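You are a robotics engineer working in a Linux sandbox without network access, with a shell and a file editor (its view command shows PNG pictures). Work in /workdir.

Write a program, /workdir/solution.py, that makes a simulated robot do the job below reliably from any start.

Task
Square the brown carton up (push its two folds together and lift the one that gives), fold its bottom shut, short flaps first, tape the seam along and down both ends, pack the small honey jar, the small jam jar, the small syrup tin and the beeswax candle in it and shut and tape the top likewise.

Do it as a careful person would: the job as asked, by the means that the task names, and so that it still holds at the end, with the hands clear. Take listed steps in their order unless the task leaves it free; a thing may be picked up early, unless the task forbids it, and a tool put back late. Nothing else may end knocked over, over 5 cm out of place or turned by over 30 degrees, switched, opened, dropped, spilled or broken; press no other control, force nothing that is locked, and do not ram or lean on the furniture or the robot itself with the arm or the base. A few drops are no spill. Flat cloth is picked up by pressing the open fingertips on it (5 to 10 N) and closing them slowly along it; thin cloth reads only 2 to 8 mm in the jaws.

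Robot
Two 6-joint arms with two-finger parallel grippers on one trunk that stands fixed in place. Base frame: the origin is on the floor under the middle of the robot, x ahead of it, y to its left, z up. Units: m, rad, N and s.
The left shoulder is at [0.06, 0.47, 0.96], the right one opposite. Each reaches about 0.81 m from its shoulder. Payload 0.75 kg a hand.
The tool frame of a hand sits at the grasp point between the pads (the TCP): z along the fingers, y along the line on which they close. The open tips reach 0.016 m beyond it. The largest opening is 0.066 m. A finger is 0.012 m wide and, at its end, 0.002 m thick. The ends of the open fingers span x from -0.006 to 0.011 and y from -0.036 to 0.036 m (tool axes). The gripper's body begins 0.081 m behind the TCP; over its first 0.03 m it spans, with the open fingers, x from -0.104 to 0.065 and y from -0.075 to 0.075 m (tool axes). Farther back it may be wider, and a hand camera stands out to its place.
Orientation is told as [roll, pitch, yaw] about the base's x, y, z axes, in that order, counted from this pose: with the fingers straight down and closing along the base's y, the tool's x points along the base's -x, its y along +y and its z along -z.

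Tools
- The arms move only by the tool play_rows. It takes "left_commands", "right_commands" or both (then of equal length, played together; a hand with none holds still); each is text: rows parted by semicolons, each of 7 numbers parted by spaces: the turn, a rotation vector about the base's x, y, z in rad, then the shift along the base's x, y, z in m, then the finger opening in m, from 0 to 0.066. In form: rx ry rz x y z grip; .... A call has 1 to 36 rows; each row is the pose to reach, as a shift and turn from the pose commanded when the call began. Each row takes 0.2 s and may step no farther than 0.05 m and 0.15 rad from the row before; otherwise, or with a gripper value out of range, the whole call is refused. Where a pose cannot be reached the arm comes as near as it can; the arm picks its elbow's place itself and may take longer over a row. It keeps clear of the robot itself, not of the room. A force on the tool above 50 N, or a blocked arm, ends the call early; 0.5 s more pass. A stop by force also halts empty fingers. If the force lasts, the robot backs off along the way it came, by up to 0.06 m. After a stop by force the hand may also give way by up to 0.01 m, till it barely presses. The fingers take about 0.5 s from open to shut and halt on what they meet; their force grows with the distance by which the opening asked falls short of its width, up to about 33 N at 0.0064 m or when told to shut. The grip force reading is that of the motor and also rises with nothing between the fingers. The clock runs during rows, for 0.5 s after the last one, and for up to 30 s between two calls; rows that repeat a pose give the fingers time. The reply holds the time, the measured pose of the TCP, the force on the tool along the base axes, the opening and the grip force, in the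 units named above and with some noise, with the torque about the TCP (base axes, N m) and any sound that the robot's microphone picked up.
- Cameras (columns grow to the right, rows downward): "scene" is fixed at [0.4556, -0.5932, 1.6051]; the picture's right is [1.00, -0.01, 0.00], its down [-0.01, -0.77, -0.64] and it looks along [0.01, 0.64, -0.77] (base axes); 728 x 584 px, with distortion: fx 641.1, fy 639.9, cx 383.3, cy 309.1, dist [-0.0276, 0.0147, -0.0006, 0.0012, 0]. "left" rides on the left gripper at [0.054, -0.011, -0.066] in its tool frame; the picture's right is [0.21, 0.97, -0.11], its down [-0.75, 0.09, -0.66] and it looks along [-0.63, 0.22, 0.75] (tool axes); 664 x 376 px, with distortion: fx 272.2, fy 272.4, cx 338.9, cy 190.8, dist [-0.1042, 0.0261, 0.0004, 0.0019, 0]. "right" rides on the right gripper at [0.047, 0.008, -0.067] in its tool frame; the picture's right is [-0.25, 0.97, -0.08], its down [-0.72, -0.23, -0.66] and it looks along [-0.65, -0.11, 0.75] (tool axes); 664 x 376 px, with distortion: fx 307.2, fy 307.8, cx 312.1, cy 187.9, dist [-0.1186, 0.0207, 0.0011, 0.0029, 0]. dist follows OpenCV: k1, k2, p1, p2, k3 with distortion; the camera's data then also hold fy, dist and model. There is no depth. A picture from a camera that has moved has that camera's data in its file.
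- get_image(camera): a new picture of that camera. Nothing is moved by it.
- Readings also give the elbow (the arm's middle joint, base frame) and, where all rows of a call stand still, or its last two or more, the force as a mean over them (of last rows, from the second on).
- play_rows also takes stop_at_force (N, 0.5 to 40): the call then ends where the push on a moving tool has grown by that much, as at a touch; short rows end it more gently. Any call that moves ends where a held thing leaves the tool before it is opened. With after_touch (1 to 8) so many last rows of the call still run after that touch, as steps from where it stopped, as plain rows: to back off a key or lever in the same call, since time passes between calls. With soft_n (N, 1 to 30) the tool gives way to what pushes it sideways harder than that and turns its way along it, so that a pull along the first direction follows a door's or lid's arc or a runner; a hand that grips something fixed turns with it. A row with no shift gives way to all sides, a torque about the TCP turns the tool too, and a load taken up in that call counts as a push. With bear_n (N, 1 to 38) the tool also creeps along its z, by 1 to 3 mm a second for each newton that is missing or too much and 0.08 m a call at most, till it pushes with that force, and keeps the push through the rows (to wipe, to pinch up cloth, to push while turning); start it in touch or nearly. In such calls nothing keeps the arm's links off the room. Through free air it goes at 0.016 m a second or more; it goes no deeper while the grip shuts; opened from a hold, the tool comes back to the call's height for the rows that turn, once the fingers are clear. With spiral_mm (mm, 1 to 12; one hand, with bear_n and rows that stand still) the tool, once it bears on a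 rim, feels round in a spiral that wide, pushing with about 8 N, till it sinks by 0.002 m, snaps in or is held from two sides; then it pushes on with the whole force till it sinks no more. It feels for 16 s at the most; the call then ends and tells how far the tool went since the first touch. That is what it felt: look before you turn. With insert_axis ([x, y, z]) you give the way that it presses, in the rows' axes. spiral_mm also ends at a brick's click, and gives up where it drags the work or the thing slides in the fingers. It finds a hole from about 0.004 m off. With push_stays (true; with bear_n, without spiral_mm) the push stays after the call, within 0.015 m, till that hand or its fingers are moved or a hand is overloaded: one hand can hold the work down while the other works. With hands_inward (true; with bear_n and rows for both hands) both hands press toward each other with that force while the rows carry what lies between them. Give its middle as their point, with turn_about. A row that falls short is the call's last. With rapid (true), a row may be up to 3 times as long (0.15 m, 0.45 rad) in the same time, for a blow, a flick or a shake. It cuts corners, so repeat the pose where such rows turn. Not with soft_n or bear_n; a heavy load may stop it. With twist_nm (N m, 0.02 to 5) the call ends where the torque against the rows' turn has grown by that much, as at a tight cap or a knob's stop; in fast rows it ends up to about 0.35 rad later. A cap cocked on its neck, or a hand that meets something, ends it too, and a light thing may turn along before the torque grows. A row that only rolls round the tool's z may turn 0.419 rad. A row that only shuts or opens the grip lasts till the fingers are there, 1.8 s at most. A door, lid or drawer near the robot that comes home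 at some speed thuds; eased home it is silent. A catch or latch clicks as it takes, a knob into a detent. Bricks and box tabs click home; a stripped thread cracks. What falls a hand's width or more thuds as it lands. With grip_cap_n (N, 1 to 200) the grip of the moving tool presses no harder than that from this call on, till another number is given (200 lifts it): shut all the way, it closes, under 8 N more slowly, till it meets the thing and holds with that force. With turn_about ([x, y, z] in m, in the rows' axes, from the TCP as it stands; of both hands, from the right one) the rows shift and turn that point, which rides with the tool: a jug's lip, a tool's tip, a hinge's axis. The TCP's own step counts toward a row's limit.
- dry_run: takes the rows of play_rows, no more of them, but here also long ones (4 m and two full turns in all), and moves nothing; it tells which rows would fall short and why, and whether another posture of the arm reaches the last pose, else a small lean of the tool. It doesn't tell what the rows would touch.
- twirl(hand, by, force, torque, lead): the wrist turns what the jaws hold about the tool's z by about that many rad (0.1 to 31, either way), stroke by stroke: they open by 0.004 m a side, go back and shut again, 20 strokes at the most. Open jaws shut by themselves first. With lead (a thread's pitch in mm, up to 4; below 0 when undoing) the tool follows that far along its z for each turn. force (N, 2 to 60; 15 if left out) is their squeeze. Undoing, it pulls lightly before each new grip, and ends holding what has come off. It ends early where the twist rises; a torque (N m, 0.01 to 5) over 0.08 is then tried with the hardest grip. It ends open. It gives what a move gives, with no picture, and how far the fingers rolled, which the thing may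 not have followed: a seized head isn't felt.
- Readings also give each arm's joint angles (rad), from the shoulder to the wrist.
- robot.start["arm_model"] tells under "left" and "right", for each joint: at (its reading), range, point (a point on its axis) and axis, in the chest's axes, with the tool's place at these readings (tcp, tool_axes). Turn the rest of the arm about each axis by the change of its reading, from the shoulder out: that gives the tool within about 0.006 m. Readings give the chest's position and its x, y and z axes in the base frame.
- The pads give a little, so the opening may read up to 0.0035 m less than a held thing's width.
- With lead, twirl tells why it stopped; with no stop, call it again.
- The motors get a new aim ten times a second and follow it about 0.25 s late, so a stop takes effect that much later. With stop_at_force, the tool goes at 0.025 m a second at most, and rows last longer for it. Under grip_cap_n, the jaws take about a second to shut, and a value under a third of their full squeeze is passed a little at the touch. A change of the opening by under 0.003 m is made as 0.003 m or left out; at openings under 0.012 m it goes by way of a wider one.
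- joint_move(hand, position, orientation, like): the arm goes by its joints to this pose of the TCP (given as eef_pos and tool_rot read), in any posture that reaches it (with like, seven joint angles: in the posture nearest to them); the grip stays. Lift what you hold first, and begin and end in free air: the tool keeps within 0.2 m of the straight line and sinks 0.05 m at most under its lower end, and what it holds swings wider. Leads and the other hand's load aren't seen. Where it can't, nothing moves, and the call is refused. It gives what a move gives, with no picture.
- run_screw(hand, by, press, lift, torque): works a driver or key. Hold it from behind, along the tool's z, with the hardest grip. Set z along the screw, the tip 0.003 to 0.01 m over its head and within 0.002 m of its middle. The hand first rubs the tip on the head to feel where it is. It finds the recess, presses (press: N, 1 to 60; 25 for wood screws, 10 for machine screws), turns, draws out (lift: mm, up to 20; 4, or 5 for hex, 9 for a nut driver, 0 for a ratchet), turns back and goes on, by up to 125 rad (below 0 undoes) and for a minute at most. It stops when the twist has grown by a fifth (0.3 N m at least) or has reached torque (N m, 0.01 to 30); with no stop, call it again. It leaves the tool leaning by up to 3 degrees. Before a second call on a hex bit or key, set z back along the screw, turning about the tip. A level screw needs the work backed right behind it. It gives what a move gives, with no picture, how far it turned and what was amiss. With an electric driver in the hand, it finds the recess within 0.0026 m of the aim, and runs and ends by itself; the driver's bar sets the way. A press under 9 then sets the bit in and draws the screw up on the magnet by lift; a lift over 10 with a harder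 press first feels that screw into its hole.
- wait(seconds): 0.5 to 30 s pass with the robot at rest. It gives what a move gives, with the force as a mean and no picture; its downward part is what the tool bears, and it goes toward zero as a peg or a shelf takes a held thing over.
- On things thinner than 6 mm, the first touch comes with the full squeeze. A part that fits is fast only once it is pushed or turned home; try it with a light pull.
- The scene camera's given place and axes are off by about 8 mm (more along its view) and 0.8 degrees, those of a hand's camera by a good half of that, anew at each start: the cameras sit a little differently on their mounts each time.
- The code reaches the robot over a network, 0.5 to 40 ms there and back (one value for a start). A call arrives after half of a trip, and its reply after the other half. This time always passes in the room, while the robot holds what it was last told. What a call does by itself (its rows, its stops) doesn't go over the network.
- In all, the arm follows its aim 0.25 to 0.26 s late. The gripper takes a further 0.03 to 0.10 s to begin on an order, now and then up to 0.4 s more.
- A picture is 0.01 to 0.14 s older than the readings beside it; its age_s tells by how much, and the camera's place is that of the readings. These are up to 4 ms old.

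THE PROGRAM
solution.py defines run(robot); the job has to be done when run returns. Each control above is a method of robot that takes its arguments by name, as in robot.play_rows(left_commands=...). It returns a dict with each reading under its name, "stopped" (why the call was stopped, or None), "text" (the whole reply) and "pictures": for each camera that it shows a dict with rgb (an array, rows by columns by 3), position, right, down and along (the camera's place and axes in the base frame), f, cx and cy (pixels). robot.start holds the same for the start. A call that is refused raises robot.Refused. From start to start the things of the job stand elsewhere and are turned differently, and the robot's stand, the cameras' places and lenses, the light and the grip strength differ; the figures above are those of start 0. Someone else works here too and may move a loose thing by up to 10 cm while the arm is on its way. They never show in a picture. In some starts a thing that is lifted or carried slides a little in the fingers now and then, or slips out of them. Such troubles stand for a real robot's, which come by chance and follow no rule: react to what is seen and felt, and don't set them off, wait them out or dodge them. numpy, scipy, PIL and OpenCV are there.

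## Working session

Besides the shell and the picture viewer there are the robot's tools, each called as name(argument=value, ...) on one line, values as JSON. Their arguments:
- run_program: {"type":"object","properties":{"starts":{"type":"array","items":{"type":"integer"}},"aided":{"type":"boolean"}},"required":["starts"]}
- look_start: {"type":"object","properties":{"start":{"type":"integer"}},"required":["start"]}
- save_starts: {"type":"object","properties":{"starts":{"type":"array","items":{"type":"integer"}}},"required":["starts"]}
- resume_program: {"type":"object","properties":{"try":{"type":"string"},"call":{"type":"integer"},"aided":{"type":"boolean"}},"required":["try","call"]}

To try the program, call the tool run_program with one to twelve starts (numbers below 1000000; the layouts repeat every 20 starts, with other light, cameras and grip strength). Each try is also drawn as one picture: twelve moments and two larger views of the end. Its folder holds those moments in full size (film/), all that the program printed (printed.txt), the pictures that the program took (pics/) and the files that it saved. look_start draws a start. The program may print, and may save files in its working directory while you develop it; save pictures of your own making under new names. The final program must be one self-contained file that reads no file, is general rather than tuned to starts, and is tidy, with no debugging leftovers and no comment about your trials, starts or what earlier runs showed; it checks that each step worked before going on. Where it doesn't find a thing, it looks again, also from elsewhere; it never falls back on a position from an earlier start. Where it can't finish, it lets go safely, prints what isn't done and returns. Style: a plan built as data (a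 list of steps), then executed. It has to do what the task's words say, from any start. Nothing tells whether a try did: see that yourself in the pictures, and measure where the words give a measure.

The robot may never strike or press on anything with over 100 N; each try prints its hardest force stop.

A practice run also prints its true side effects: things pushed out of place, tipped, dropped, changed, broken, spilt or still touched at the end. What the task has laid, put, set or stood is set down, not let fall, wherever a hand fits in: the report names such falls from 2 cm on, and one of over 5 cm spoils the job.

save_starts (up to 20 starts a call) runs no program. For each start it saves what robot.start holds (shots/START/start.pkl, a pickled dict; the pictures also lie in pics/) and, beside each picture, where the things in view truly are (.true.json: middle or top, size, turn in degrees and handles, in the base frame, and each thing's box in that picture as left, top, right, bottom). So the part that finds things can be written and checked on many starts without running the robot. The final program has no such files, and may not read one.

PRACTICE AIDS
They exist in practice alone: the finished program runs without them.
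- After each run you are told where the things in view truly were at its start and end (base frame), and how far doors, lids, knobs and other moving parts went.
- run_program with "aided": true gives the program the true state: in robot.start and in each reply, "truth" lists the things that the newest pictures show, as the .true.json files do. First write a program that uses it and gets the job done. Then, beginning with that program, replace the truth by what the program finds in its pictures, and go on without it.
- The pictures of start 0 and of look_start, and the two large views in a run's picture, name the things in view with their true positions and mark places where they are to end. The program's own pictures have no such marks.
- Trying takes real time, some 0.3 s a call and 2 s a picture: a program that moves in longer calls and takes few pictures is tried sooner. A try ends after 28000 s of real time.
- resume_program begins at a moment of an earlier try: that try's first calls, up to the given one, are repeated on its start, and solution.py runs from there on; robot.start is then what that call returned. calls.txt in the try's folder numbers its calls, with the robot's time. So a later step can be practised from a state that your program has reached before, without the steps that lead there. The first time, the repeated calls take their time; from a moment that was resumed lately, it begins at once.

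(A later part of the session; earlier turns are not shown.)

run_program(starts=[500,503,504,506,507,508,510,513,515,516,517,518], aided=true)

```text
start 500: the program ran to its end; ended at 1031 s after 493 calls; force stops 0; side effects: none; picture: runs/104_start500/film.png
truly, at the start (base frame, m): small honey jar middle [0.403, 0.283, 0.775], turned 103.0 degrees; brown carton inside top [0.412, 0.073, 0.829], turned -80.0 degrees; small jam jar middle [0.425, -0.256, 0.772], turned 124.0 degrees; small syrup tin middle [0.517, 0.371, 0.776], turned 4.0 degrees; beeswax candle middle [0.571, -0.24, 0.769], turned -100.0 degrees; brown carton back bottom flap middle [0.392, -0.102, 0.753], turned to 0.0 degrees (shut 90.0, open 0.0); brown carton right bottom flap middle [0.402, -0.136, 0.746], turned to -0.0 degrees (shut 90.0, open 0.0); brown carton back wall middle [0.485, -0.087, 0.753], turned to 178.0 degrees (shut 90.0, open 0.0); brown carton right wall middle [0.491, -0.121, 0.746], turned to 2.0 degrees (shut 90.0, open 0.0); brown carton front bottom flap middle [0.364, 0.065, 0.743], turned to 0.0 degrees (shut 90.0, open 0.0); brown carton left bottom flap middle [0.362, 0.101, 0.75], turned to 0.0 degrees (shut 90.0, open 0.0); brown carton back top flap middle [0.577, -0.071, 0.753], turned to 0.0 degrees (shut 90.0, open 0.0); brown carton right top flap middle [0.579, -0.106, 0.746], turned to -0.0 degrees (shut 90.0, open 0.0); brown carton left wall middle [0.451, 0.116, 0.75], turned to 2.0 degrees (shut 90.0, open 0.0); brown carton front top flap middle [0.549, 0.097, 0.743], turned to 0.0 degrees (shut 90.0, open 0.0); brown carton left top flap middle [0.539, 0.131, 0.75], turned to 0.0 degrees (shut 90.0, open 0.0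)
truly, at the end (base frame, m): brown carton middle [0.477, -0.01, 0.793], turned -47.0 degrees; brown carton back wall middle [0.35, -0.129, 0.793], turned to 90.1 degrees (shut 90.0, open 0.0); brown carton back top flap middle [0.382, -0.099, 0.844], turned to 90.2 degrees (shut 90.0, open 0.0); brown carton right top flap middle [0.467, -0.127, 0.84], turned to 90.0 degrees (shut 90.0, open 0.0); brown carton right wall middle [0.496, -0.159, 0.793], turned to 89.9 degrees (shut 90.0, open 0.0)
truly, parts that move: brown carton back bottom flap turns from 90 (shut) to 0 (open) degrees: 0 at the start, -1.4 to 90.3 on the way, 90 at the end; brown carton right bottom flap turns from 90 (shut) to 0 (open) degrees: -0 at the start, -0 to 101.2 on the way, 89.7 at the end; brown carton back wall turns from 90 (shut) to 0 (open) degrees: 178 at the start, 78.1 to 178 on the way, 90.1 at the end; brown carton right wall turns from 90 (shut) to 0 (open) degrees: 2 at the start, 2 to 101.9 on the way, 89.9 at the end; brown carton front bottom flap turns from 90 (shut) to 0 (open) degrees: 0 at the start, -0.8 to 90.3 on the way, 90 at the end; brown carton left bottom flap turns from 90 (shut) to 0 (open) degrees: 0 at the start, 0 to 148.8 on the way, 89.7 at the end; brown carton back top flap turns from 90 (shut) to 0 (open) degrees: 0 at the start, -10.7 to 90.3 on the way, 90.2 at the end; brown carton right top flap turns from 90 (shut) to 0 (open) degrees: -0 at the start, -0 to 100.5 on the way, 90 at the end
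reached clear

start 503: the program ran to its end; ended at 970 s after 440 calls; force stops 0; side effects: none; picture: runs/104_start503/film.png
truly, at the start (base frame, m): brown carton middle [0.443, 0.155, 0.739], turned -91.0 degrees; small honey jar middle [0.548, -0.183, 0.772], turned 129.0 degrees; brown carton inside top [0.398, 0.155, 0.826], turned -91.0 degrees; small jam jar middle [0.333, 0.387, 0.769], turned -74.0 degrees; small syrup tin middle [0.559, 0.342, 0.773], turned 150.0 degrees; beeswax candle middle [0.485, -0.194, 0.767], turned 71.0 degrees; brown carton back bottom flap middle [0.346, -0.014, 0.749], turned to 0.0 degrees (shut 90.0, open 0.0); brown carton back wall middle [0.44, -0.015, 0.749], turned to 178.0 degrees (shut 90.0, open 0.0); brown carton back top flap middle [0.534, -0.017, 0.749], turned to 0.0 degrees (shut 90.0, open 0.0); brown carton front bottom flap middle [0.349, 0.156, 0.739], turned to 0.0 degrees (shut 90.0, open 0.0); brown carton left bottom flap middle [0.354, 0.191, 0.746], turned to 0.0 degrees (shut 90.0, open 0.0); brown carton left wall middle [0.443, 0.19, 0.746], turned to 2.0 degrees (shut 90.0, open 0.0); brown carton front top flap middle [0.537, 0.153, 0.739], turned to 0.0 degrees (shut 90.0, open 0.0); brown carton left top flap middle [0.533, 0.188, 0.746], turned to 0.0 degrees (shut 90.0, open 0.0); red tape gun middle [0.58, -0.313, 0.767], turned 22.0 degrees
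truly, at the end (base frame, m): brown carton middle [0.464, -0.011, 0.79], turned -44.0 degrees; brown carton back wall middle [0.346, -0.138, 0.79], turned to 91.2 degrees (shut 90.0, open 0.0); brown carton back top flap middle [0.376, -0.107, 0.84], turned to 90.2 degrees (shut 90.0, open 0.0); brown carton right top flap middle [0.461, -0.13, 0.837], turned to 90.0 degrees (shut 90.0, open 0.0); brown carton right wall middle [0.493, -0.159, 0.79], turned to 88.8 degrees (shut 90.0, open 0.0); red tape gun middle [0.572, -0.312, 0.767], turned 25.0 degrees
truly, parts that move: brown carton back bottom flap turns from 90 (shut) to 0 (open) degrees: 0 at the start, -1.3 to 90.3 on the way, 90 at the end; brown carton back wall turns from 90 (shut) to 0 (open) degrees: 178 at the start, 83.7 to 178 on the way, 91.2 at the end; brown carton back top flap turns from 90 (shut) to 0 (open) degrees: 0 at the start, -12.4 to 90.3 on the way, 90.2 at the end; brown carton front bottom flap turns from 90 (shut) to 0 (open) degrees: 0 at the start, 0 to 90.3 on the way, 90 at the end; brown carton left bottom flap turns from 90 (shut) to 0 (open) degrees: 0 at the start, 0 to 141.2 on the way, 89.7 at the end; brown carton left wall turns from 90 (shut) to 0 (open) degrees: 2 at the start, 2 to 96.3 on the way, 88.8 at the end; brown carton front top flap turns from 90 (shut) to 0 (open) degrees: 0 at the start, -11.7 to 90.3 on the way, 90.3 at the end; brown carton left top flap turns from 90 (shut) to 0 (open) degrees: 0 at the start, -0.1 to 148.3 on the way, 90 at the end
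reached clear

start 504: the program ran to its end; ended at 1004 s after 473 calls; force stops 0; side effects: none; picture: runs/104_start504/film.png
truly, at the start (base frame, m): brown carton middle [0.47, 0.139, 0.745], turned -92.0 degrees; small honey jar middle [0.519, -0.234, 0.778], turned -9.0 degrees; brown carton inside top [0.426, 0.141, 0.832], turned -92.0 degrees; small jam jar middle [0.287, 0.295, 0.775], turned -81.0 degrees; small syrup tin middle [0.471, 0.381, 0.779], turned 126.0 degrees; beeswax candle middle [0.35, -0.257, 0.773], turned 48.0 degrees; brown carton left bottom flap middle [0.382, 0.178, 0.752], turned to 0.0 degrees (shut 90.0, open 0.0); brown carton left wall middle [0.472, 0.174, 0.752], turned to 2.0 degrees (shut 90.0, open 0.0); brown carton front bottom flap middle [0.376, 0.143, 0.745], turned to 0.0 degrees (shut 90.0, open 0.0); brown carton back bottom flap middle [0.37, -0.027, 0.755], turned to 0.0 degrees (shut 90.0, open 0.0); brown carton left top flap middle [0.561, 0.171, 0.752], turned to 0.0 degrees (shut 90.0, open 0.0); brown carton back wall middle [0.464, -0.031, 0.755], turned to 178.0 degrees (shut 90.0, open 0.0); brown carton front top flap middle [0.564, 0.136, 0.745], turned to 0.0 degrees (shut 90.0, open 0.0); brown carton back top flap middle [0.557, -0.034, 0.755], turned to 0.0 degrees (shut 90.0, open 0.0)
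truly, at the end (base frame, m): brown carton middle [0.465, -0.012, 0.796], turned -47.0 degrees; red tape gun middle [0.469, -0.412, 0.773], turned 20.0 degrees; brown carton back wall middle [0.34, -0.132, 0.796], turned to 91.1 degrees (shut 90.0, open 0.0); brown carton back top flap middle [0.372, -0.103, 0.847], turned to 90.2 degrees (shut 90.0, open 0.0); brown carton right top flap middle [0.456, -0.13, 0.843], turned to 90.0 degrees (shut 90.0, open 0.0); brown carton right wall middle [0.485, -0.161, 0.796], turned to 88.9 degrees (shut 90.0, open 0.0)
truly, parts that move: brown carton left bottom flap turns from 90 (shut) to 0 (open) degrees: 0 at the start, 0 to 143 on the way, 89.7 at the end; brown carton left wall turns from 90 (shut) to 0 (open) degrees: 2 at the start, 2 to 96.3 on the way, 88.9 at the end; brown carton front bottom flap turns from 90 (shut) to 0 (open) degrees: 0 at the start, -0.8 to 90.3 on the way, 90 at the end; brown carton back bottom flap turns from 90 (shut) to 0 (open) degrees: 0 at the start, -1.5 to 90.3 on the way, 90 at the end; brown carton left top flap turns from 90 (shut) to 0 (open) degrees: 0 at the start, 0 to 149.5 on the way, 90 at the end; brown carton back wall turns from 90 (shut) to 0 (open) degrees: 178 at the start, 83.7 to 178 on the way, 91.1 at the end; brown carton front top flap turns from 90 (shut) to 0 (open) degrees: 0 at the start, -11.9 to 90.3 on the way, 90.3 at the end; brown carton back top flap turns from 90 (shut) to 0 (open) degrees: 0 at the start, -11.7 to 90.3 on the way, 90.2 at the end
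reached clear

start 506: the program ran to its end; ended at 369 s after 304 calls; force stops 0; side effects: none; picture: runs/104_start506/film.png
truly, at the start (base frame, m): brown carton middle [0.445, 0.125, 0.74], turned -86.0 degrees; small honey jar middle [0.679, -0.189, 0.773], turned 143.0 degrees; brown carton inside top [0.4, 0.122, 0.827], turned -86.0 degrees; small jam jar middle [0.532, -0.221, 0.77], turned 24.0 degrees; small syrup tin middle [0.412, 0.323, 0.774], turned 88.0 degrees; beeswax candle middle [0.334, 0.426, 0.768], turned -19.0 degrees; brown carton back bottom flap middle [0.363, -0.051, 0.75], turned to 0.0 degrees (shut 90.0, open 0.0); brown carton back wall middle [0.457, -0.045, 0.75], turned to 178.0 degrees (shut 90.0, open 0.0); brown carton front bottom flap middle [0.351, 0.118, 0.74], turned to 0.0 degrees (shut 90.0, open 0.0); brown carton back top flap middle [0.55, -0.038, 0.75], turned to 0.0 degrees (shut 90.0, open 0.0); brown carton left bottom flap middle [0.352, 0.153, 0.747], turned to 0.0 degrees (shut 90.0, open 0.0); brown carton left wall middle [0.442, 0.16, 0.747], turned to 2.0 degrees (shut 90.0, open 0.0); brown carton front top flap middle [0.538, 0.131, 0.74], turned to 0.0 degrees (shut 90.0, open 0.0); brown carton left top flap middle [0.532, 0.166, 0.747], turned to 0.0 degrees (shut 90.0, open 0.0); red tape gun middle [0.587, -0.348, 0.768], turned -24.0 degrees
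truly, at the end (base frame, m): brown carton middle [0.336, 0.211, 0.79], turned -96.0 degrees; small honey jar middle [0.679, -0.189, 0.773], turned 143.0 degrees; small jam jar middle [0.481, -0.405, 0.77], turned 24.0 degrees; small syrup tin middle [0.284, 0.332, 0.774], turned 87.0 degrees; beeswax candle middle [0.334, 0.426, 0.768], turned -19.0 degrees; brown carton left bottom flap middle [0.25, 0.253, 0.805], turned to 0.3 degrees (shut 90.0, open 0.0); brown carton left wall middle [0.339, 0.244, 0.803], turned to 2.0 degrees (shut 90.0, open 0.0); brown carton front bottom flap middle [0.242, 0.22, 0.791], turned to -0.1 degrees (shut 90.0, open 0.0); brown carton left top flap middle [0.429, 0.235, 0.801], turned to 0.0 degrees (shut 90.0, open 0.0); brown carton front top flap middle [0.429, 0.202, 0.788], turned to 0.3 degrees (shut 90.0, open 0.0); red tape gun middle [0.587, -0.348, 0.768], turned -24.0 degrees
truly, parts that move: brown carton back bottom flap turns from 90 (shut) to 0 (open) degrees: 0 at the start, 0 to 0.8 on the way, 0.8 at the end; brown carton back wall turns from 90 (shut) to 0 (open) degrees: 178 at the start, 177.8 to 178 on the way, 178 at the end; brown carton front bottom flap turns from 90 (shut) to 0 (open) degrees: 0 at the start, -0.1 to 0.1 on the way, -0.1 at the end; brown carton back top flap turns from 90 (shut) to 0 (open) degrees: 0 at the start, -0.5 to 0 on the way, -0.5 at the end; brown carton left bottom flap turns from 90 (shut) to 0 (open) degrees: 0 at the start, 0 to 0.3 on the way, 0.3 at the end; brown carton left wall turns from 90 (shut) to 0 (open) degrees: 2 at the start, 2 to 2.2 on the way, 2 at the end; brown carton front top flap turns from 90 (shut) to 0 (open) degrees: 0 at the start, 0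 to 0.6 on the way, 0.3 at the end; brown carton left top flap turns from 90 (shut) to 0 (open) degrees: 0 at the start, -0.2 to 0 on the way, 0 at the end
Could not square the carton up: the move was stopped in row 5 (right hand): the held thing left the tool; the commanded pose is now the measured one
Could not square the carton up: the move was stopped in row 7 (right hand): the held thing left the tool; the commanded pose is now the measured one
Could not square the carton up: the fold does not give
Could not square the carton up: the fingers do not get hold of the syrup tin
Could not square the carton up: the fingers do not get hold of the syrup tin
NOT DONE square_up

start 507: the program ran to its end; ended at 989 s after 506 calls; force stops 1, the hardest at 50 N; side effects: none; picture: runs/104_start507/film.png
truly, at the start (base frame, m): small honey jar middle [0.351, 0.247, 0.775], turned -174.0 degrees; brown carton inside top [0.392, 0.017, 0.829], turned -102.0 degrees; small jam jar middle [0.483, 0.26, 0.772], turned 170.0 degrees; small syrup tin middle [0.303, -0.389, 0.776], turned 125.0 degrees; beeswax candle middle [0.565, -0.293, 0.77], turned 32.0 degrees; brown carton back wall middle [0.4, -0.158, 0.752], turned to 178.0 degrees (shut 90.0, open 0.0); brown carton right wall middle [0.393, -0.193, 0.746], turned to 2.0 degrees (shut 90.0, open 0.0); brown carton back bottom flap middle [0.308, -0.139, 0.752], turned to 0.0 degrees (shut 90.0, open 0.0); brown carton right bottom flap middle [0.305, -0.174, 0.746], turned to -0.0 degrees (shut 90.0, open 0.0); brown carton back top flap middle [0.492, -0.178, 0.752], turned to 0.0 degrees (shut 90.0, open 0.0); brown carton right top flap middle [0.481, -0.211, 0.746], turned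 to -0.0 degrees (shut 90.0, open 0.0); brown carton left bottom flap middle [0.354, 0.061, 0.75], turned to 0.0 degrees (shut 90.0, open 0.0); brown carton front bottom flap middle [0.343, 0.027, 0.743], turned to 0.0 degrees (shut 90.0, open 0.0); brown carton left wall middle [0.442, 0.042, 0.75], turned to 2.0 degrees (shut 90.0, open 0.0); brown carton front top flap middle [0.527, -0.011, 0.743], turned to 0.0 degrees (shut 90.0, open 0.0); brown carton left top flap middle [0.53, 0.024, 0.75], turned to 0.0 degrees (shut 90.0, open 0.0)
truly, at the end (base frame, m): brown carton middle [0.475, -0.004, 0.793], turned -45.0 degrees; red tape gun middle [0.518, -0.469, 0.77], turned -61.0 degrees; brown carton back wall middle [0.355, -0.129, 0.793], turned to 91.5 degrees (shut 90.0, open 0.0); brown carton back top flap middle [0.386, -0.099, 0.844], turned to 90.2 degrees (shut 90.0, open 0.0); brown carton right top flap middle [0.47, -0.124, 0.84], turned to 90.0 degrees (shut 90.0, open 0.0); brown carton right wall middle [0.501, -0.154, 0.793], turned to 88.5 degrees (shut 90.0, open 0.0)
truly, parts that move: brown carton back wall turns from 90 (shut) to 0 (open) degrees: 178 at the start, 79.1 to 178 on the way, 91.5 at the end; brown carton right wall turns from 90 (shut) to 0 (open) degrees: 2 at the start, 2 to 100.9 on the way, 88.5 at the end; brown carton back bottom flap turns from 90 (shut) to 0 (open) degrees: 0 at the start, -1.4 to 90.3 on the way, 90 at the end; brown carton right bottom flap turns from 90 (shut) to 0 (open) degrees: -0 at the start, -0 to 97.7 on the way, 89.7 at the end; brown carton back top flap turns from 90 (shut) to 0 (open) degrees: 0 at the start, -11 to 90.3 on the way, 90.2 at the end; brown carton right top flap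 turns from 90 (shut) to 0 (open) degrees: -0 at the start, -0 to 97.1 on the way, 90 at the end; brown carton left bottom flap turns from 90 (shut) to 0 (open) degrees: 0 at the start, 0 to 133.8 on the way, 89.7 at the end; brown carton front bottom flap turns from 90 (shut) to 0 (open) degrees: 0 at the start, -1.5 to 90.3 on the way, 90 at the end
Could not square the carton up: the move was stopped in row 2 (left hand): the force on the tool passed its limit at 50 N (the readings are from after the stop); the commanded pose is now the measured one
Could not square the carton up: a hand has missed its fold
reached clear

start 508: the program ran to its end; ended at 981 s after 451 calls; force stops 0; side effects: none; picture: runs/104_start508/film.png
truly, at the start (base frame, m): brown carton middle [0.453, 0.036, 0.733], turned -101.0 degrees; small honey jar middle [0.371, -0.323, 0.765], turned -25.0 degrees; brown carton inside top [0.41, 0.044, 0.82], turned -101.0 degrees; small jam jar middle [0.614, 0.294, 0.762], turned -13.0 degrees; small syrup tin middle [0.603, 0.22, 0.767], turned 33.0 degrees; beeswax candle middle [0.602, -0.31, 0.76], turned -23.0 degrees; brown carton left bottom flap middle [0.372, 0.087, 0.74], turned to 0.0 degrees (shut 90.0, open 0.0); brown carton front bottom flap middle [0.361, 0.053, 0.733], turned to 0.0 degrees (shut 90.0, open 0.0); brown carton back bottom flap middle [0.329, -0.114, 0.743], turned to 0.0 degrees (shut 90.0, open 0.0); brown carton left wall middle [0.46, 0.07, 0.74], turned to 2.0 degrees (shut 90.0, open 0.0); brown carton back wall middle [0.422, -0.131, 0.743], turned to 178.0 degrees (shut 90.0, open 0.0); brown carton left top flap middle [0.548, 0.053, 0.74], turned to 0.0 degrees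 (shut 90.0, open 0.0); brown carton front top flap middle [0.546, 0.018, 0.733], turned to 0.0 degrees (shut 90.0, open 0.0); brown carton back top flap middle [0.514, -0.149, 0.743], turned to 0.0 degrees (shut 90.0, open 0.0)
truly, at the end (base frame, m): brown carton middle [0.465, -0.003, 0.784], turned -47.0 degrees; red tape gun middle [0.429, -0.454, 0.76], turned 29.0 degrees; brown carton back wall middle [0.343, -0.126, 0.784], turned to 91.7 degrees (shut 90.0, open 0.0); brown carton back top flap middle [0.374, -0.097, 0.834], turned to 90.2 degrees (shut 90.0, open 0.0); brown carton right top flap middle [0.457, -0.123, 0.83], turned to 90.0 degrees (shut 90.0, open 0.0); brown carton right wall middle [0.488, -0.153, 0.784], turned to 88.3 degrees (shut 90.0, open 0.0)
truly, parts that move: brown carton left bottom flap turns from 90 (shut) to 0 (open) degrees: 0 at the start, 0 to 145.2 on the way, 89.7 at the end; brown carton front bottom flap turns from 90 (shut) to 0 (open) degrees: 0 at the start, 0 to 90.3 on the way, 90 at the end; brown carton back bottom flap turns from 90 (shut) to 0 (open) degrees: 0 at the start, -1.4 to 90.3 on the way, 90 at the end; brown carton left wall turns from 90 (shut) to 0 (open) degrees: 2 at the start, 2 to 94.9 on the way, 88.3 at the end; brown carton back wall turns from 90 (shut) to 0 (open) degrees: 178 at the start, 85.1 to 178 on the way, 91.7 at the end; brown carton left top flap turns from 90 (shut) to 0 (open) degrees: 0 at the start, 0 to 148.8 on the way, 90 at the end; brown carton front top flap turns from 90 (shut) to 0 (open) degrees: 0 at the start, -11.4 to 90.3 on the way, 90.3 at the end; brown carton back top flap turns from 90 (shut) to 0 (open) degrees: 0 at the start, -11.1 to 90.3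 on the way, 90.2 at the end
reached clear

start 510: the program ran to its end; ended at 1127 s after 527 calls; force stops 0; side effects: none; picture: runs/104_start510/film.png
truly, at the start (base frame, m): brown carton middle [0.432, 0.001, 0.741], turned -101.0 degrees; small honey jar middle [0.551, -0.329, 0.773], turned -87.0 degrees; brown carton inside top [0.389, 0.01, 0.827], turned -101.0 degrees; small jam jar middle [0.328, 0.307, 0.77], turned -108.0 degrees; small syrup tin middle [0.553, 0.254, 0.774], turned 112.0 degrees; beeswax candle middle [0.384, -0.319, 0.768], turned -48.0 degrees; brown carton back bottom flap middle [0.307, -0.147, 0.75], turned to 0.0 degrees (shut 90.0, open 0.0); brown carton back wall middle [0.399, -0.165, 0.75], turned to 178.0 degrees (shut 90.0, open 0.0); brown carton left bottom flap middle [0.351, 0.053, 0.747], turned to 0.0 degrees (shut 90.0, open 0.0); brown carton back top flap middle [0.491, -0.184, 0.75], turned to 0.0 degrees (shut 90.0, open 0.0); brown carton front bottom flap middle [0.34, 0.02, 0.741], turned to 0.0 degrees (shut 90.0, open 0.0); brown carton left wall middle [0.439, 0.036, 0.747], turned to 2.0 degrees (shut 90.0, open 0.0); brown carton front top flap middle [0.524, -0.017, 0.741], turned to 0.0 degrees (shut 90.0, open 0.0); brown carton left top flap middle [0.527, 0.018, 0.747], turned to 0.0 degrees (shut 90.0, open 0.0)
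truly, at the end (base frame, m): brown carton middle [0.445, -0.007, 0.791], turned -48.0 degrees; red tape gun middle [0.372, -0.465, 0.768], turned -19.0 degrees; brown carton back wall middle [0.321, -0.129, 0.791], turned to 92.3 degrees (shut 90.0, open 0.0); brown carton back top flap middle [0.353, -0.1, 0.842], turned to 90.2 degrees (shut 90.0, open 0.0); brown carton right top flap middle [0.435, -0.127, 0.838], turned to 90.0 degrees (shut 90.0, open 0.0); brown carton right wall middle [0.465, -0.158, 0.791], turned to 87.7 degrees (shut 90.0, open 0.0)
truly, parts that move: brown carton back bottom flap turns from 90 (shut) to 0 (open) degrees: 0 at the start, -1.2 to 90.3 on the way, 90 at the end; brown carton back wall turns from 90 (shut) to 0 (open) degrees: 178 at the start, 84.1 to 178 on the way, 92.3 at the end; brown carton left bottom flap turns from 90 (shut) to 0 (open) degrees: 0 at the start, 0 to 144.8 on the way, 89.7 at the end; brown carton back top flap turns from 90 (shut) to 0 (open) degrees: 0 at the start, -10.8 to 90.3 on the way, 90.2 at the end; brown carton front bottom flap turns from 90 (shut) to 0 (open) degrees: 0 at the start, -0.6 to 90.3 on the way, 90 at the end; brown carton left wall turns from 90 (shut) to 0 (open) degrees: 2 at the start, 2 to 95.9 on the way, 87.7 at the end; brown carton front top flap turns from 90 (shut) to 0 (open) degrees: 0 at the start, -11.9 to 90.3 on the way, 90.3 at the end; brown carton left top flap turns from 90 (shut) to 0 (open) degrees: 0 at the start, 0 to 149.1 on the way, 90 at the end
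Could not tape the top: the tape has gaps
reached clear

start 513: the program ran to its end; ended at 756 s after 381 calls; force stops 3, the hardest at 50 N; side effects: none; picture: runs/104_start513/film.png
truly, at the start (base frame, m): brown carton middle [0.444, 0.042, 0.735], turned -107.0 degrees; small honey jar middle [0.374, -0.336, 0.767], turned 171.0 degrees; brown carton inside top [0.402, 0.055, 0.821], turned -107.0 degrees; small jam jar middle [0.673, -0.358, 0.764], turned -95.0 degrees; small syrup tin middle [0.667, 0.221, 0.768], turned -142.0 degrees; beeswax candle middle [0.449, 0.247, 0.763], turned 96.0 degrees; brown carton back bottom flap middle [0.305, -0.094, 0.745], turned to 0.0 degrees (shut 90.0, open 0.0); brown carton back wall middle [0.395, -0.121, 0.745], turned to 178.0 degrees (shut 90.0, open 0.0); brown carton left bottom flap middle [0.368, 0.101, 0.742], turned to 0.0 degrees (shut 90.0, open 0.0); brown carton front bottom flap middle [0.355, 0.069, 0.735], turned to 0.0 degrees (shut 90.0, open 0.0); brown carton left wall middle [0.455, 0.075, 0.742], turned to 2.0 degrees (shut 90.0, open 0.0); brown carton back top flap middle [0.485, -0.148, 0.745], turned to 0.0 degrees (shut 90.0, open 0.0); brown carton left top flap middle [0.541, 0.049, 0.742], turned to 0.0 degrees (shut 90.0, open 0.0); brown carton front top flap middle [0.534, 0.014, 0.735], turned to 0.0 degrees (shut 90.0, open 0.0)
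truly, at the end (base frame, m): brown carton middle [0.5, -0.056, 0.785], turned -90.0 degrees; small honey jar middle [0.446, -0.132, 0.774], turned 33.0 degrees; brown carton inside top [0.413, -0.057, 0.741], turned -90.0 degrees; small jam jar middle [0.667, -0.358, 0.764], turned -94.0 degrees; small syrup tin middle [0.667, 0.221, 0.768], turned -142.0 degrees; beeswax candle middle [0.492, 0.373, 0.763], turned 96.0 degrees; brown carton right top flap middle [0.414, -0.181, 0.875], turned to 0.1 degrees (shut 90.0, open 0.0); red tape gun middle [0.497, -0.51, 0.762], turned -41.0 degrees; brown carton right wall middle [0.414, -0.182, 0.785], turned to 87.9 degrees (shut 90.0, open 0.0); brown carton back top flap middle [0.317, -0.064, 0.878], turned to -11.8 degrees (shut 90.0, open 0.0); brown carton left top flap middle [0.412, 0.062, 0.875], turned to -0.0 degrees (shut 90.0, open 0.0)
truly, parts that move: brown carton back bottom flap turns from 90 (shut) to 0 (open) degrees: 0 at the start, -1.6 to 90.3 on the way, 90.2 at the end; brown carton back wall turns from 90 (shut) to 0 (open) degrees: 178 at the start, 84.6 to 178 on the way, 92.1 at the end; brown carton left bottom flap turns from 90 (shut) to 0 (open) degrees: 0 at the start, 0 to 144.1 on the way, 89.9 at the end; brown carton front bottom flap turns from 90 (shut) to 0 (open) degrees: 0 at the start, -1.5 to 90.3 on the way, 90.2 at the end; brown carton left wall turns from 90 (shut) to 0 (open) degrees: 2 at the start, 2 to 95.4 on the way, 87.9 at the end; brown carton back top flap turns from 90 (shut) to 0 (open) degrees: 0 at the start, -12.1 to 4.8 on the way, -11.8 at the end; brown carton left top flap turns from 90 (shut) to 0 (open) degrees: 0 at the start, 0 to 0 on the way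, -0 at the end; brown carton front top flap turns from 90 (shut) to 0 (open) degrees: 0 at the start, -11.1 to 8.1 on the way, -11.1 at the end
Could not pack the jam jar: the move was stopped in row 5 (right hand): the force on the tool passed its limit at 50 N (the readings are from after the stop); the commanded pose is now the measured one
Could not pack the jam jar: the move was stopped in row 6 (right hand): the force on the tool passed its limit at 50 N (the readings are from after the stop); the commanded pose is now the measured one
Could not pack the jam jar: the move was stopped in row 4 (right hand): the force on the tool passed its limit at 50 N (the readings are from after the stop); the commanded pose is now the measured one
NOT DONE pack:b:1

start 515: the program ran to its end; ended at 987 s after 477 calls; force stops 0; side effects: none; picture: runs/104_start515/film.png
truly, at the start (base frame, m): brown carton middle [0.446, -0.018, 0.733], turned -98.0 degrees; small honey jar middle [0.365, -0.369, 0.765], turned -106.0 degrees; brown carton inside top [0.402, -0.012, 0.82], turned -98.0 degrees; small jam jar middle [0.65, 0.203, 0.762], turned -90.0 degrees; small syrup tin middle [0.668, -0.295, 0.767], turned -20.0 degrees; beeswax candle middle [0.512, 0.196, 0.761], turned -111.0 degrees; brown carton left bottom flap middle [0.362, 0.03, 0.74], turned to 0.0 degrees (shut 90.0, open 0.0); brown carton front bottom flap middle [0.353, -0.005, 0.733], turned to 0.0 degrees (shut 90.0, open 0.0); brown carton left wall middle [0.451, 0.016, 0.74], turned to 2.0 degrees (shut 90.0, open 0.0); brown carton back bottom flap middle [0.328, -0.173, 0.743], turned to 0.0 degrees (shut 90.0, open 0.0); brown carton right bottom flap middle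 [0.327, -0.208, 0.736], turned to -0.0 degrees (shut 90.0, open 0.0); brown carton left top flap middle [0.54, 0.003, 0.74], turned to 0.0 degrees (shut 90.0, open 0.0); brown carton back wall middle [0.421, -0.186, 0.743], turned to 178.0 degrees (shut 90.0, open 0.0); brown carton right wall middle [0.416, -0.221, 0.736], turned to 2.0 degrees (shut 90.0, open 0.0); brown carton front top flap middle [0.539, -0.032, 0.733], turned to 0.0 degrees (shut 90.0, open 0.0); brown carton back top flap middle [0.514, -0.2, 0.743], turned to 0.0 degrees (shut 90.0, open 0.0)
truly, at the end (base frame, m): brown carton middle [0.477, -0.003, 0.784], turned -50.0 degrees; brown carton back wall middle [0.349, -0.12, 0.784], turned to 92.1 degrees (shut 90.0, open 0.0); brown carton back top flap middle [0.382, -0.092, 0.834], turned to 90.2 degrees (shut 90.0, open 0.0); brown carton right top flap middle [0.463, -0.123, 0.83], turned to 90.0 degrees (shut 90.0, open 0.0); brown carton right wall middle [0.492, -0.155, 0.784], turned to 87.9 degrees (shut 90.0, open 0.0); red tape gun middle [0.583, -0.525, 0.76], turned -39.0 degrees
truly, parts that move: brown carton left bottom flap turns from 90 (shut) to 0 (open) degrees: 0 at the start, 0 to 133.8 on the way, 89.7 at the end; brown carton front bottom flap turns from 90 (shut) to 0 (open) degrees: 0 at the start, -1.4 to 90.3 on the way, 90 at the end; brown carton left wall turns from 90 (shut) to 0 (open) degrees: 2 at the start, 2 to 96.1 on the way, 87.9 at the end; brown carton back bottom flap turns from 90 (shut) to 0 (open) degrees: 0 at the start, -1 to 90.3 on the way, 90 at the end; brown carton right bottom flap turns from 90 (shut) to 0 (open) degrees: -0 at the start, -0 to 96.5 on the way, 89.7 at the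 end; brown carton left top flap turns from 90 (shut) to 0 (open) degrees: 0 at the start, 0 to 148.1 on the way, 90 at the end; brown carton back wall turns from 90 (shut) to 0 (open) degrees: 178 at the start, 83.9 to 178 on the way, 92.1 at the end; brown carton right wall turns from 90 (shut) to 0 (open) degrees: 2 at the start, 2 to 96.1 on the way, 87.9 at the end
reached clear

start 516: the program ran to its end; ended at 963 s after 453 calls; force stops 0; side effects: none; picture: runs/104_start516/film.png
truly, at the start (base frame, m): small honey jar middle [0.71, -0.224, 0.766], turned 157.0 degrees; brown carton inside top [0.371, 0.058, 0.82], turned -83.0 degrees; small jam jar middle [0.439, -0.287, 0.763], turned 106.0 degrees; small syrup tin middle [0.354, 0.277, 0.767], turned 40.0 degrees; beeswax candle middle [0.552, 0.247, 0.76], turned -174.0 degrees; brown carton back bottom flap middle [0.344, -0.117, 0.743], turned to 0.0 degrees (shut 90.0, open 0.0); brown carton right bottom flap middle [0.352, -0.151, 0.736], turned to -0.0 degrees (shut 90.0, open 0.0); brown carton back wall middle [0.437, -0.105, 0.743], turned to 178.0 degrees (shut 90.0, open 0.0); brown carton right wall middle [0.441, -0.14, 0.736], turned to 2.0 degrees (shut 90.0, open 0.0); brown carton left bottom flap middle [0.322, 0.087, 0.74], turned to 0.0 degrees (shut 90.0, open 0.0); brown carton front bottom flap middle [0.322, 0.051, 0.733], turned to 0.0 degrees (shut 90.0, open 0.0); brown carton back top flap middle [0.53, -0.094, 0.743], turned to 0.0 degrees (shut 90.0, open 0.0); brown carton right top flap middle [0.53, -0.129, 0.736], turned to -0.0 degrees (shut 90.0, open 0.0); brown carton left wall middle [0.411, 0.098, 0.74], turned to 2.0 degrees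 (shut 90.0, open 0.0); brown carton left top flap middle [0.5, 0.109, 0.74], turned to 0.0 degrees (shut 90.0, open 0.0); brown carton front top flap middle [0.509, 0.075, 0.733], turned to 0.0 degrees (shut 90.0, open 0.0)
truly, at the end (base frame, m): brown carton middle [0.471, -0.011, 0.784], turned -46.0 degrees; brown carton back wall middle [0.35, -0.136, 0.784], turned to 91.6 degrees (shut 90.0, open 0.0); brown carton back top flap middle [0.381, -0.106, 0.835], turned to 90.2 degrees (shut 90.0, open 0.0); red tape gun middle [0.556, -0.404, 0.761], turned -1.0 degrees; brown carton right top flap middle [0.465, -0.131, 0.831], turned to 90.0 degrees (shut 90.0, open 0.0); brown carton right wall middle [0.496, -0.161, 0.784], turned to 88.4 degrees (shut 90.0, open 0.0)
truly, parts that move: brown carton back bottom flap turns from 90 (shut) to 0 (open) degrees: 0 at the start, -2.5 to 90.3 on the way, 90 at the end; brown carton right bottom flap turns from 90 (shut) to 0 (open) degrees: -0 at the start, -0 to 96.3 on the way, 89.7 at the end; brown carton back wall turns from 90 (shut) to 0 (open) degrees: 178 at the start, 83.6 to 178 on the way, 91.6 at the end; brown carton right wall turns from 90 (shut) to 0 (open) degrees: 2 at the start, 2 to 96.4 on the way, 88.4 at the end; brown carton left bottom flap turns from 90 (shut) to 0 (open) degrees: 0 at the start, -0.2 to 128.2 on the way, 89.7 at the end; brown carton front bottom flap turns from 90 (shut) to 0 (open) degrees: 0 at the start, -1.4 to 90.3 on the way, 90 at the end; brown carton back top flap turns from 90 (shut) to 0 (open) degrees: 0 at the start, -12.1 to 90.3 on the way, 90.2 at the end; brown carton right top flap turns from 90 (shut) to 0 (open) degrees: -0 at the start,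 -0 to 99.8 on the way, 90 at the end
reached clear

start 517: the program ran to its end; ended at 966 s after 448 calls; force stops 0; side effects: none; picture: runs/104_start517/film.png
truly, at the start (base frame, m): brown carton middle [0.462, -0.03, 0.736], turned -112.0 degrees; small honey jar middle [0.543, 0.199, 0.768], turned -14.0 degrees; brown carton inside top [0.42, -0.013, 0.823], turned -112.0 degrees; small jam jar middle [0.362, -0.368, 0.765], turned 153.0 degrees; small syrup tin middle [0.6, -0.336, 0.77], turned 118.0 degrees; beeswax candle middle [0.634, 0.213, 0.762], turned -167.0 degrees; brown carton back bottom flap middle [0.311, -0.152, 0.746], turned to 0.0 degrees (shut 90.0, open 0.0); brown carton back wall middle [0.398, -0.188, 0.746], turned to 178.0 degrees (shut 90.0, open 0.0); brown carton back top flap middle [0.485, -0.223, 0.746], turned to 0.0 degrees (shut 90.0, open 0.0); brown carton front bottom flap middle [0.375, 0.005, 0.736], turned to 0.0 degrees (shut 90.0, open 0.0); brown carton left bottom flap middle [0.392, 0.036, 0.743], turned to 0.0 degrees (shut 90.0, open 0.0); brown carton left wall middle [0.475, 0.002, 0.743], turned to 2.0 degrees (shut 90.0, open 0.0)
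truly, at the end (base frame, m): brown carton middle [0.458, -0.014, 0.786], turned -48.0 degrees; brown carton back wall middle [0.329, -0.13, 0.786], turned to 90.1 degrees (shut 90.0, open 0.0); brown carton back top flap middle [0.361, -0.101, 0.837], turned to 90.2 degrees (shut 90.0, open 0.0); red tape gun middle [0.544, -0.541, 0.763], turned -25.0 degrees; brown carton right wall middle [0.475, -0.163, 0.786], turned to 89.9 degrees (shut 90.0, open 0.0)
truly, parts that move: brown carton back bottom flap turns from 90 (shut) to 0 (open) degrees: 0 at the start, -1.1 to 90.3 on the way, 90 at the end; brown carton back wall turns from 90 (shut) to 0 (open) degrees: 178 at the start, 79.5 to 178 on the way, 90.1 at the end; brown carton back top flap turns from 90 (shut) to 0 (open) degrees: 0 at the start, -10.6 to 90.3 on the way, 90.2 at the end; brown carton front bottom flap turns from 90 (shut) to 0 (open) degrees: 0 at the start, -1.4 to 90.3 on the way, 90 at the end; brown carton left bottom flap turns from 90 (shut) to 0 (open) degrees: 0 at the start, 0 to 149 on the way, 89.7 at the end; brown carton left wall turns from 90 (shut) to 0 (open) degrees: 2 at the start, 2 to 100.5 on the way, 89.9 at the end; brown carton right bottom flap turns from 90 (shut) to 0 (open) degrees: -0 at the start, -0 to 102.3 on the way, 89.7 at the end; brown carton right top flap turns from 90 (shut) to 0 (open) degrees: -0 at the start, -0 to 102 on the way, 90 at the end
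reached clear

start 518: the program ran to its end; ended at 1166 s after 529 calls; force stops 0; side effects: none; picture: runs/104_start518/film.png
truly, at the start (base frame, m): brown carton middle [0.432, 0.033, 0.738], turned -85.0 degrees; small honey jar middle [0.64, 0.285, 0.771], turned -42.0 degrees; brown carton inside top [0.388, 0.029, 0.825], turned -85.0 degrees; small jam jar middle [0.405, -0.379, 0.768], turned -94.0 degrees; small syrup tin middle [0.581, -0.296, 0.772], turned 60.0 degrees; beeswax candle middle [0.412, 0.337, 0.765], turned 126.0 degrees; brown carton back bottom flap middle [0.354, -0.145, 0.748], turned to 0.0 degrees (shut 90.0, open 0.0); brown carton back wall middle [0.448, -0.136, 0.748], turned to 178.0 degrees (shut 90.0, open 0.0); brown carton front bottom flap middle [0.339, 0.024, 0.738], turned to 0.0 degrees (shut 90.0, open 0.0); brown carton left bottom flap middle [0.339, 0.06, 0.745], turned to 0.0 degrees (shut 90.0, open 0.0); brown carton back top flap middle [0.541, -0.128, 0.748], turned to 0.0 degrees (shut 90.0, open 0.0); brown carton left wall middle [0.429, 0.068, 0.745], turned to 2.0 degrees (shut 90.0, open 0.0); brown carton front top flap middle [0.526, 0.041, 0.738], turned to 0.0 degrees (shut 90.0, open 0.0); brown carton left top flap middle [0.519, 0.076, 0.745], turned to 0.0 degrees (shut 90.0, open 0.0)
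truly, at the end (base frame, m): brown carton middle [0.462, -0.007, 0.789], turned -46.0 degrees; red tape gun middle [0.54, -0.498, 0.766], turned 44.0 degrees; brown carton back wall middle [0.341, -0.132, 0.789], turned to 91.8 degrees (shut 90.0, open 0.0); brown carton back top flap middle [0.372, -0.102, 0.84], turned to 90.2 degrees (shut 90.0, open 0.0); brown carton right wall middle [0.487, -0.157, 0.789], turned to 88.2 degrees (shut 90.0, open 0.0)
truly, parts that move: brown carton back bottom flap turns from 90 (shut) to 0 (open) degrees: 0 at the start, -0.9 to 90.3 on the way, 90 at the end; brown carton back wall turns from 90 (shut) to 0 (open) degrees: 178 at the start, 84.7 to 178 on the way, 91.8 at the end; brown carton front bottom flap turns from 90 (shut) to 0 (open) degrees: 0 at the start, -0.1 to 90.3 on the way, 90 at the end; brown carton left bottom flap turns from 90 (shut) to 0 (open) degrees: 0 at the start, 0 to 141.9 on the way, 89.7 at the end; brown carton back top flap turns from 90 (shut) to 0 (open) degrees: 0 at the start, -11.2 to 90.3 on the way, 90.2 at the end; brown carton left wall turns from 90 (shut) to 0 (open) degrees: 2 at the start, 2 to 95.3 on the way, 88.2 at the end; brown carton front top flap turns from 90 (shut) to 0 (open) degrees: 0 at the start, -12.7 to 90.3 on the way, 90.3 at the end; brown carton left top flap turns from 90 (shut) to 0 (open) degrees: 0 at the start, 0 to 149.1 on the way, 90 at the end
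Could not tape the top: the tape has gaps
reached clear
```

```bash
cd /workdir/dev; grep -v "^easiest\|^down\|^fit" ../runs/104_start506/notes.txt | cut -c1-120 | head -48
```

```text
flat 0.43 1859 0.16
(3,-1,-1) (70,119) True ta0.89/0(2,-1,0) ho0.96/0(0,0) ja0.92/0(1,0) sy1.13/0(0,0,1) ca1.33/0(0,-1)
MARK survey call 58 t=66.5
again 2 True ja0.94/0(0,0)
picked jam jar right w0.051 score 0.94 30.9
TEXT 65 stopped in row 5 (right hand): the held thing left the tool; the commanded pose is now the measured one
TROUBLE square the carton up [1554, 1578, 1437, 1440, 1200, 233, 271, 2207, 1178] the move was stopped in row 5 (right h
again 3 True ja0.95/0(-1,-1)
flat 0.41 387 0.18
again 2 True ja0.96/0(0,0)
picked jam jar right w0.050 score 0.96 31.1
TEXT 100 stopped in row 7 (right hand): the held thing left the tool; the commanded pose is now the measured one
TROUBLE square the carton up [1554, 1578, 1437, 1440, 1200, 233, 271, 2207, 1178] the move was stopped in row 7 (right h
again 3 True ja0.90/0(-1,0)
flat 0.41 391 0.17
again 2 True ja0.97/0(-1,0)
picked jam jar right w0.051 score 0.97 31.0
put jam jar (-3,-1,1)
again 2 True sy1.20/0(-1,0,3)
picked syrup tin left w0.036 score 1.20 31.3
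put syrup tin (-2,1,0)
MARK parked call 149 t=187.3
touch L(0,121,2) e(0,-1,-2) F(-4,2,2) R(1,-261,25) e(1,0,-3) F(-10,-5,3) lw=2
touch L(0,122,1) e(0,0,-2) F(-3,2,-1) R(1,-261,26) e(1,0,-2) F(0,-1,2) lw=2
touch L(1,121,3) e(2,4,-2) F(-3,6,-2) R(1,-261,26) e(3,-6,-3) F(-9,-10,4) lw=2
touch L(3,120,5) e(13,25,-8) F(-4,28,1) R(3,-261,26) e(18,-37,-12) F(1,-28,4) lw=2
crack L(2,119,7) e(11,24,-7) F(-5,27,-1) R(10,-258,83) e(28,-47,-10) F(0,-29,-3) lw=2
span 0.4090 given 0.0001
touch L(0,121,4) e(3,6,-3) F(9,2,-4) R(-1,-260,26) e(3,-9,-4) F(2,-4,4) lw=2
TROUBLE square the carton up [1559] the fold does not give
TEXT 163 heard: thud
flat 0.27 143 0.43
again 2 False sy0.56/0(0,1,2)
again 3 True sy0.67/0(-25,-1,8)
again 2 False sy0.63/0(-25,-1,8)
again 3 True sy0.69/0(-27,-2,5)
again 2 False sy0.63/0(-27,-2,5)
again 3 True sy0.71/0(-31,-3,-2)
again 2 False sy0.60/0(-31,-3,-2)
again 3 True sy0.70/0(-28,-2,3)
again 2 False sy0.64/0(-28,-2,3)
again 3 True sy0.69/0(-27,-2,6)
again 2 False sy0.63/0(-27,-2,6)
again 3 True sy0.72/0(-31,-3,-4)
TROUBLE square the carton up [1554, 1578, 1436, 2250] the fingers do not get hold of the syrup tin
flat 0.26 118 0.43
again 2 False sy0.63/0(-31,-3,-4)
again 3 True sy0.67/0(-28,-1,3)
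```

View /workdir/runs/104_start506/film.png

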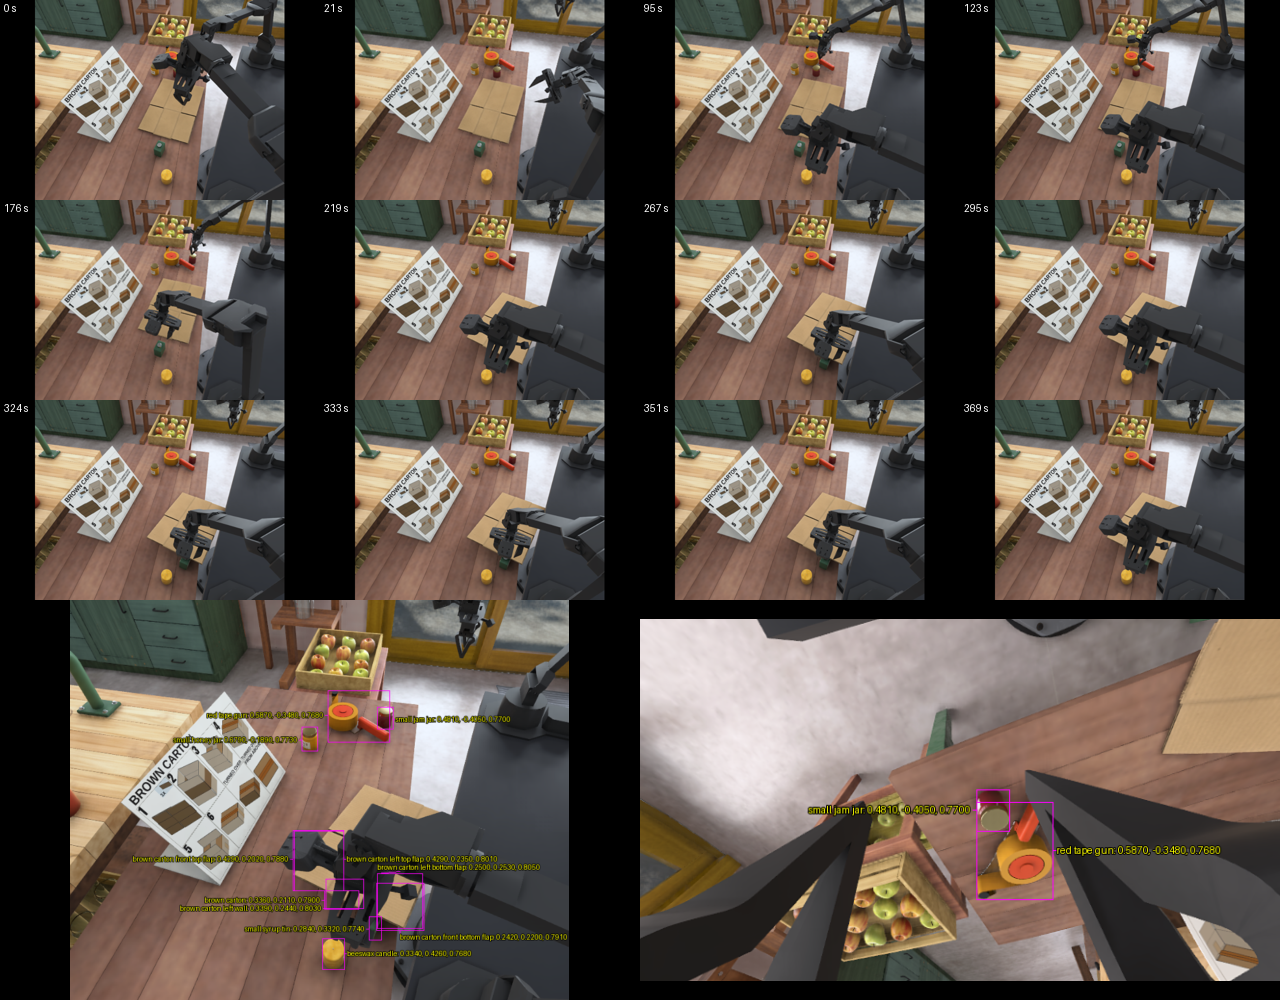

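```bash
cd /workdir/dev; awk '$2>=157 && $2<=166' ../runs/104_start506/trace.txt | awk '{print $1,$2,$3,$4,$7,$8}' | paste - - ; grep -h "^span\|TROUBLE square" ../runs/09[0-9]_*/notes.txt ../runs/10*/notes.txt | sed 's/\[.*\]//' | cut -c1-70 | awk '/^span/{printf "%.0f ", $4*1000; next} {print "\n" $0}' | cut -c1-260 | grep -v '^$'
```

```text
L 157 (432,218,751) (11,26,-8) F(-6,28,1) w0.0000/24	R 157 (448,-100,776) (20,-36,-12) F(3,-28,4) w0.0660/0
L 158 (432,218,751) (9,25,-7) F(-7,26,-1) w0.0000/24	R 158 (443,-88,831) (31,-45,-10) F(2,-29,-3) w0.0660/1
L 159 (437,238,744) (2,6,-3) F(9,3,-4) w0.0000/24	R 159 (461,-126,768) (4,-9,-4) F(2,-4,4) w0.0660/0
L 160 (438,251,741) (0,-3,0) F(5,-4,-4) w0.0000/24	R 160 (465,-143,766) (-2,0,-4) F(10,5,-5) w0.0660/0
L 161 (438,248,742) (0,-1,0) F(-6,3,2) w0.0000/23	R 161 (465,-143,766) (-2,0,-4) F(8,5,-5) w0.0660/0
L 162 (436,277,785) (-2,0,-3) F(7,-2,-6) w0.0000/24	R 162 (465,-143,766) (-2,0,-4) F(10,4,-6) w0.0660/0
L 163 (280,440,1030) (1,-1,1) F(7,0,2) w0.0658/0	R 163 (465,-143,766) (-2,0,-4) F(10,6,-6) w0.0660/0
L 164 (280,440,1030) (1,-1,1) F(7,-1,1) w0.0658/0	R 164 (464,-143,762) (-1,-1,-2) F(-2,-1,2) w0.0660/0
L 165 (280,440,1030) (1,-1,1) F(7,0,2) w0.0658/0	R 165 (465,-168,808) (-1,0,-3) F(9,5,-5) w0.0660/0
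L 166 (280,440,1030) (1,-1,1) F(6,-1,1) w0.0658/0	R 166 (280,-440,1030) (0,1,0) F(7,2,3) w0.0660/0
10 8 10 8 8 9 10 9 9 8 7 9 10 9 10 9 8 10 8 8 9 9 10 8 
TROUBLE square the carton up  the move was stopped in row 1 (left hand
9 9 9 10 9 9 9 9 
TROUBLE square the carton up  the move was stopped in row 2 (left hand
TROUBLE square the carton up  a hand has missed its fold
9 9 9 8 10 8 10 
TROUBLE square the carton up  the move was stopped in row 5 (right han
TROUBLE square the carton up  the move was stopped in row 7 (right han
0 
TROUBLE square the carton up  the fold does not give
TROUBLE square the carton up  the fingers do not get hold of the syrup
TROUBLE square the carton up  the fingers do not get hold of the syrup
TROUBLE square the carton up  the move was stopped in row 2 (left hand
TROUBLE square the carton up  a hand has missed its fold
8 9 7 7 8 9 7 9 
```

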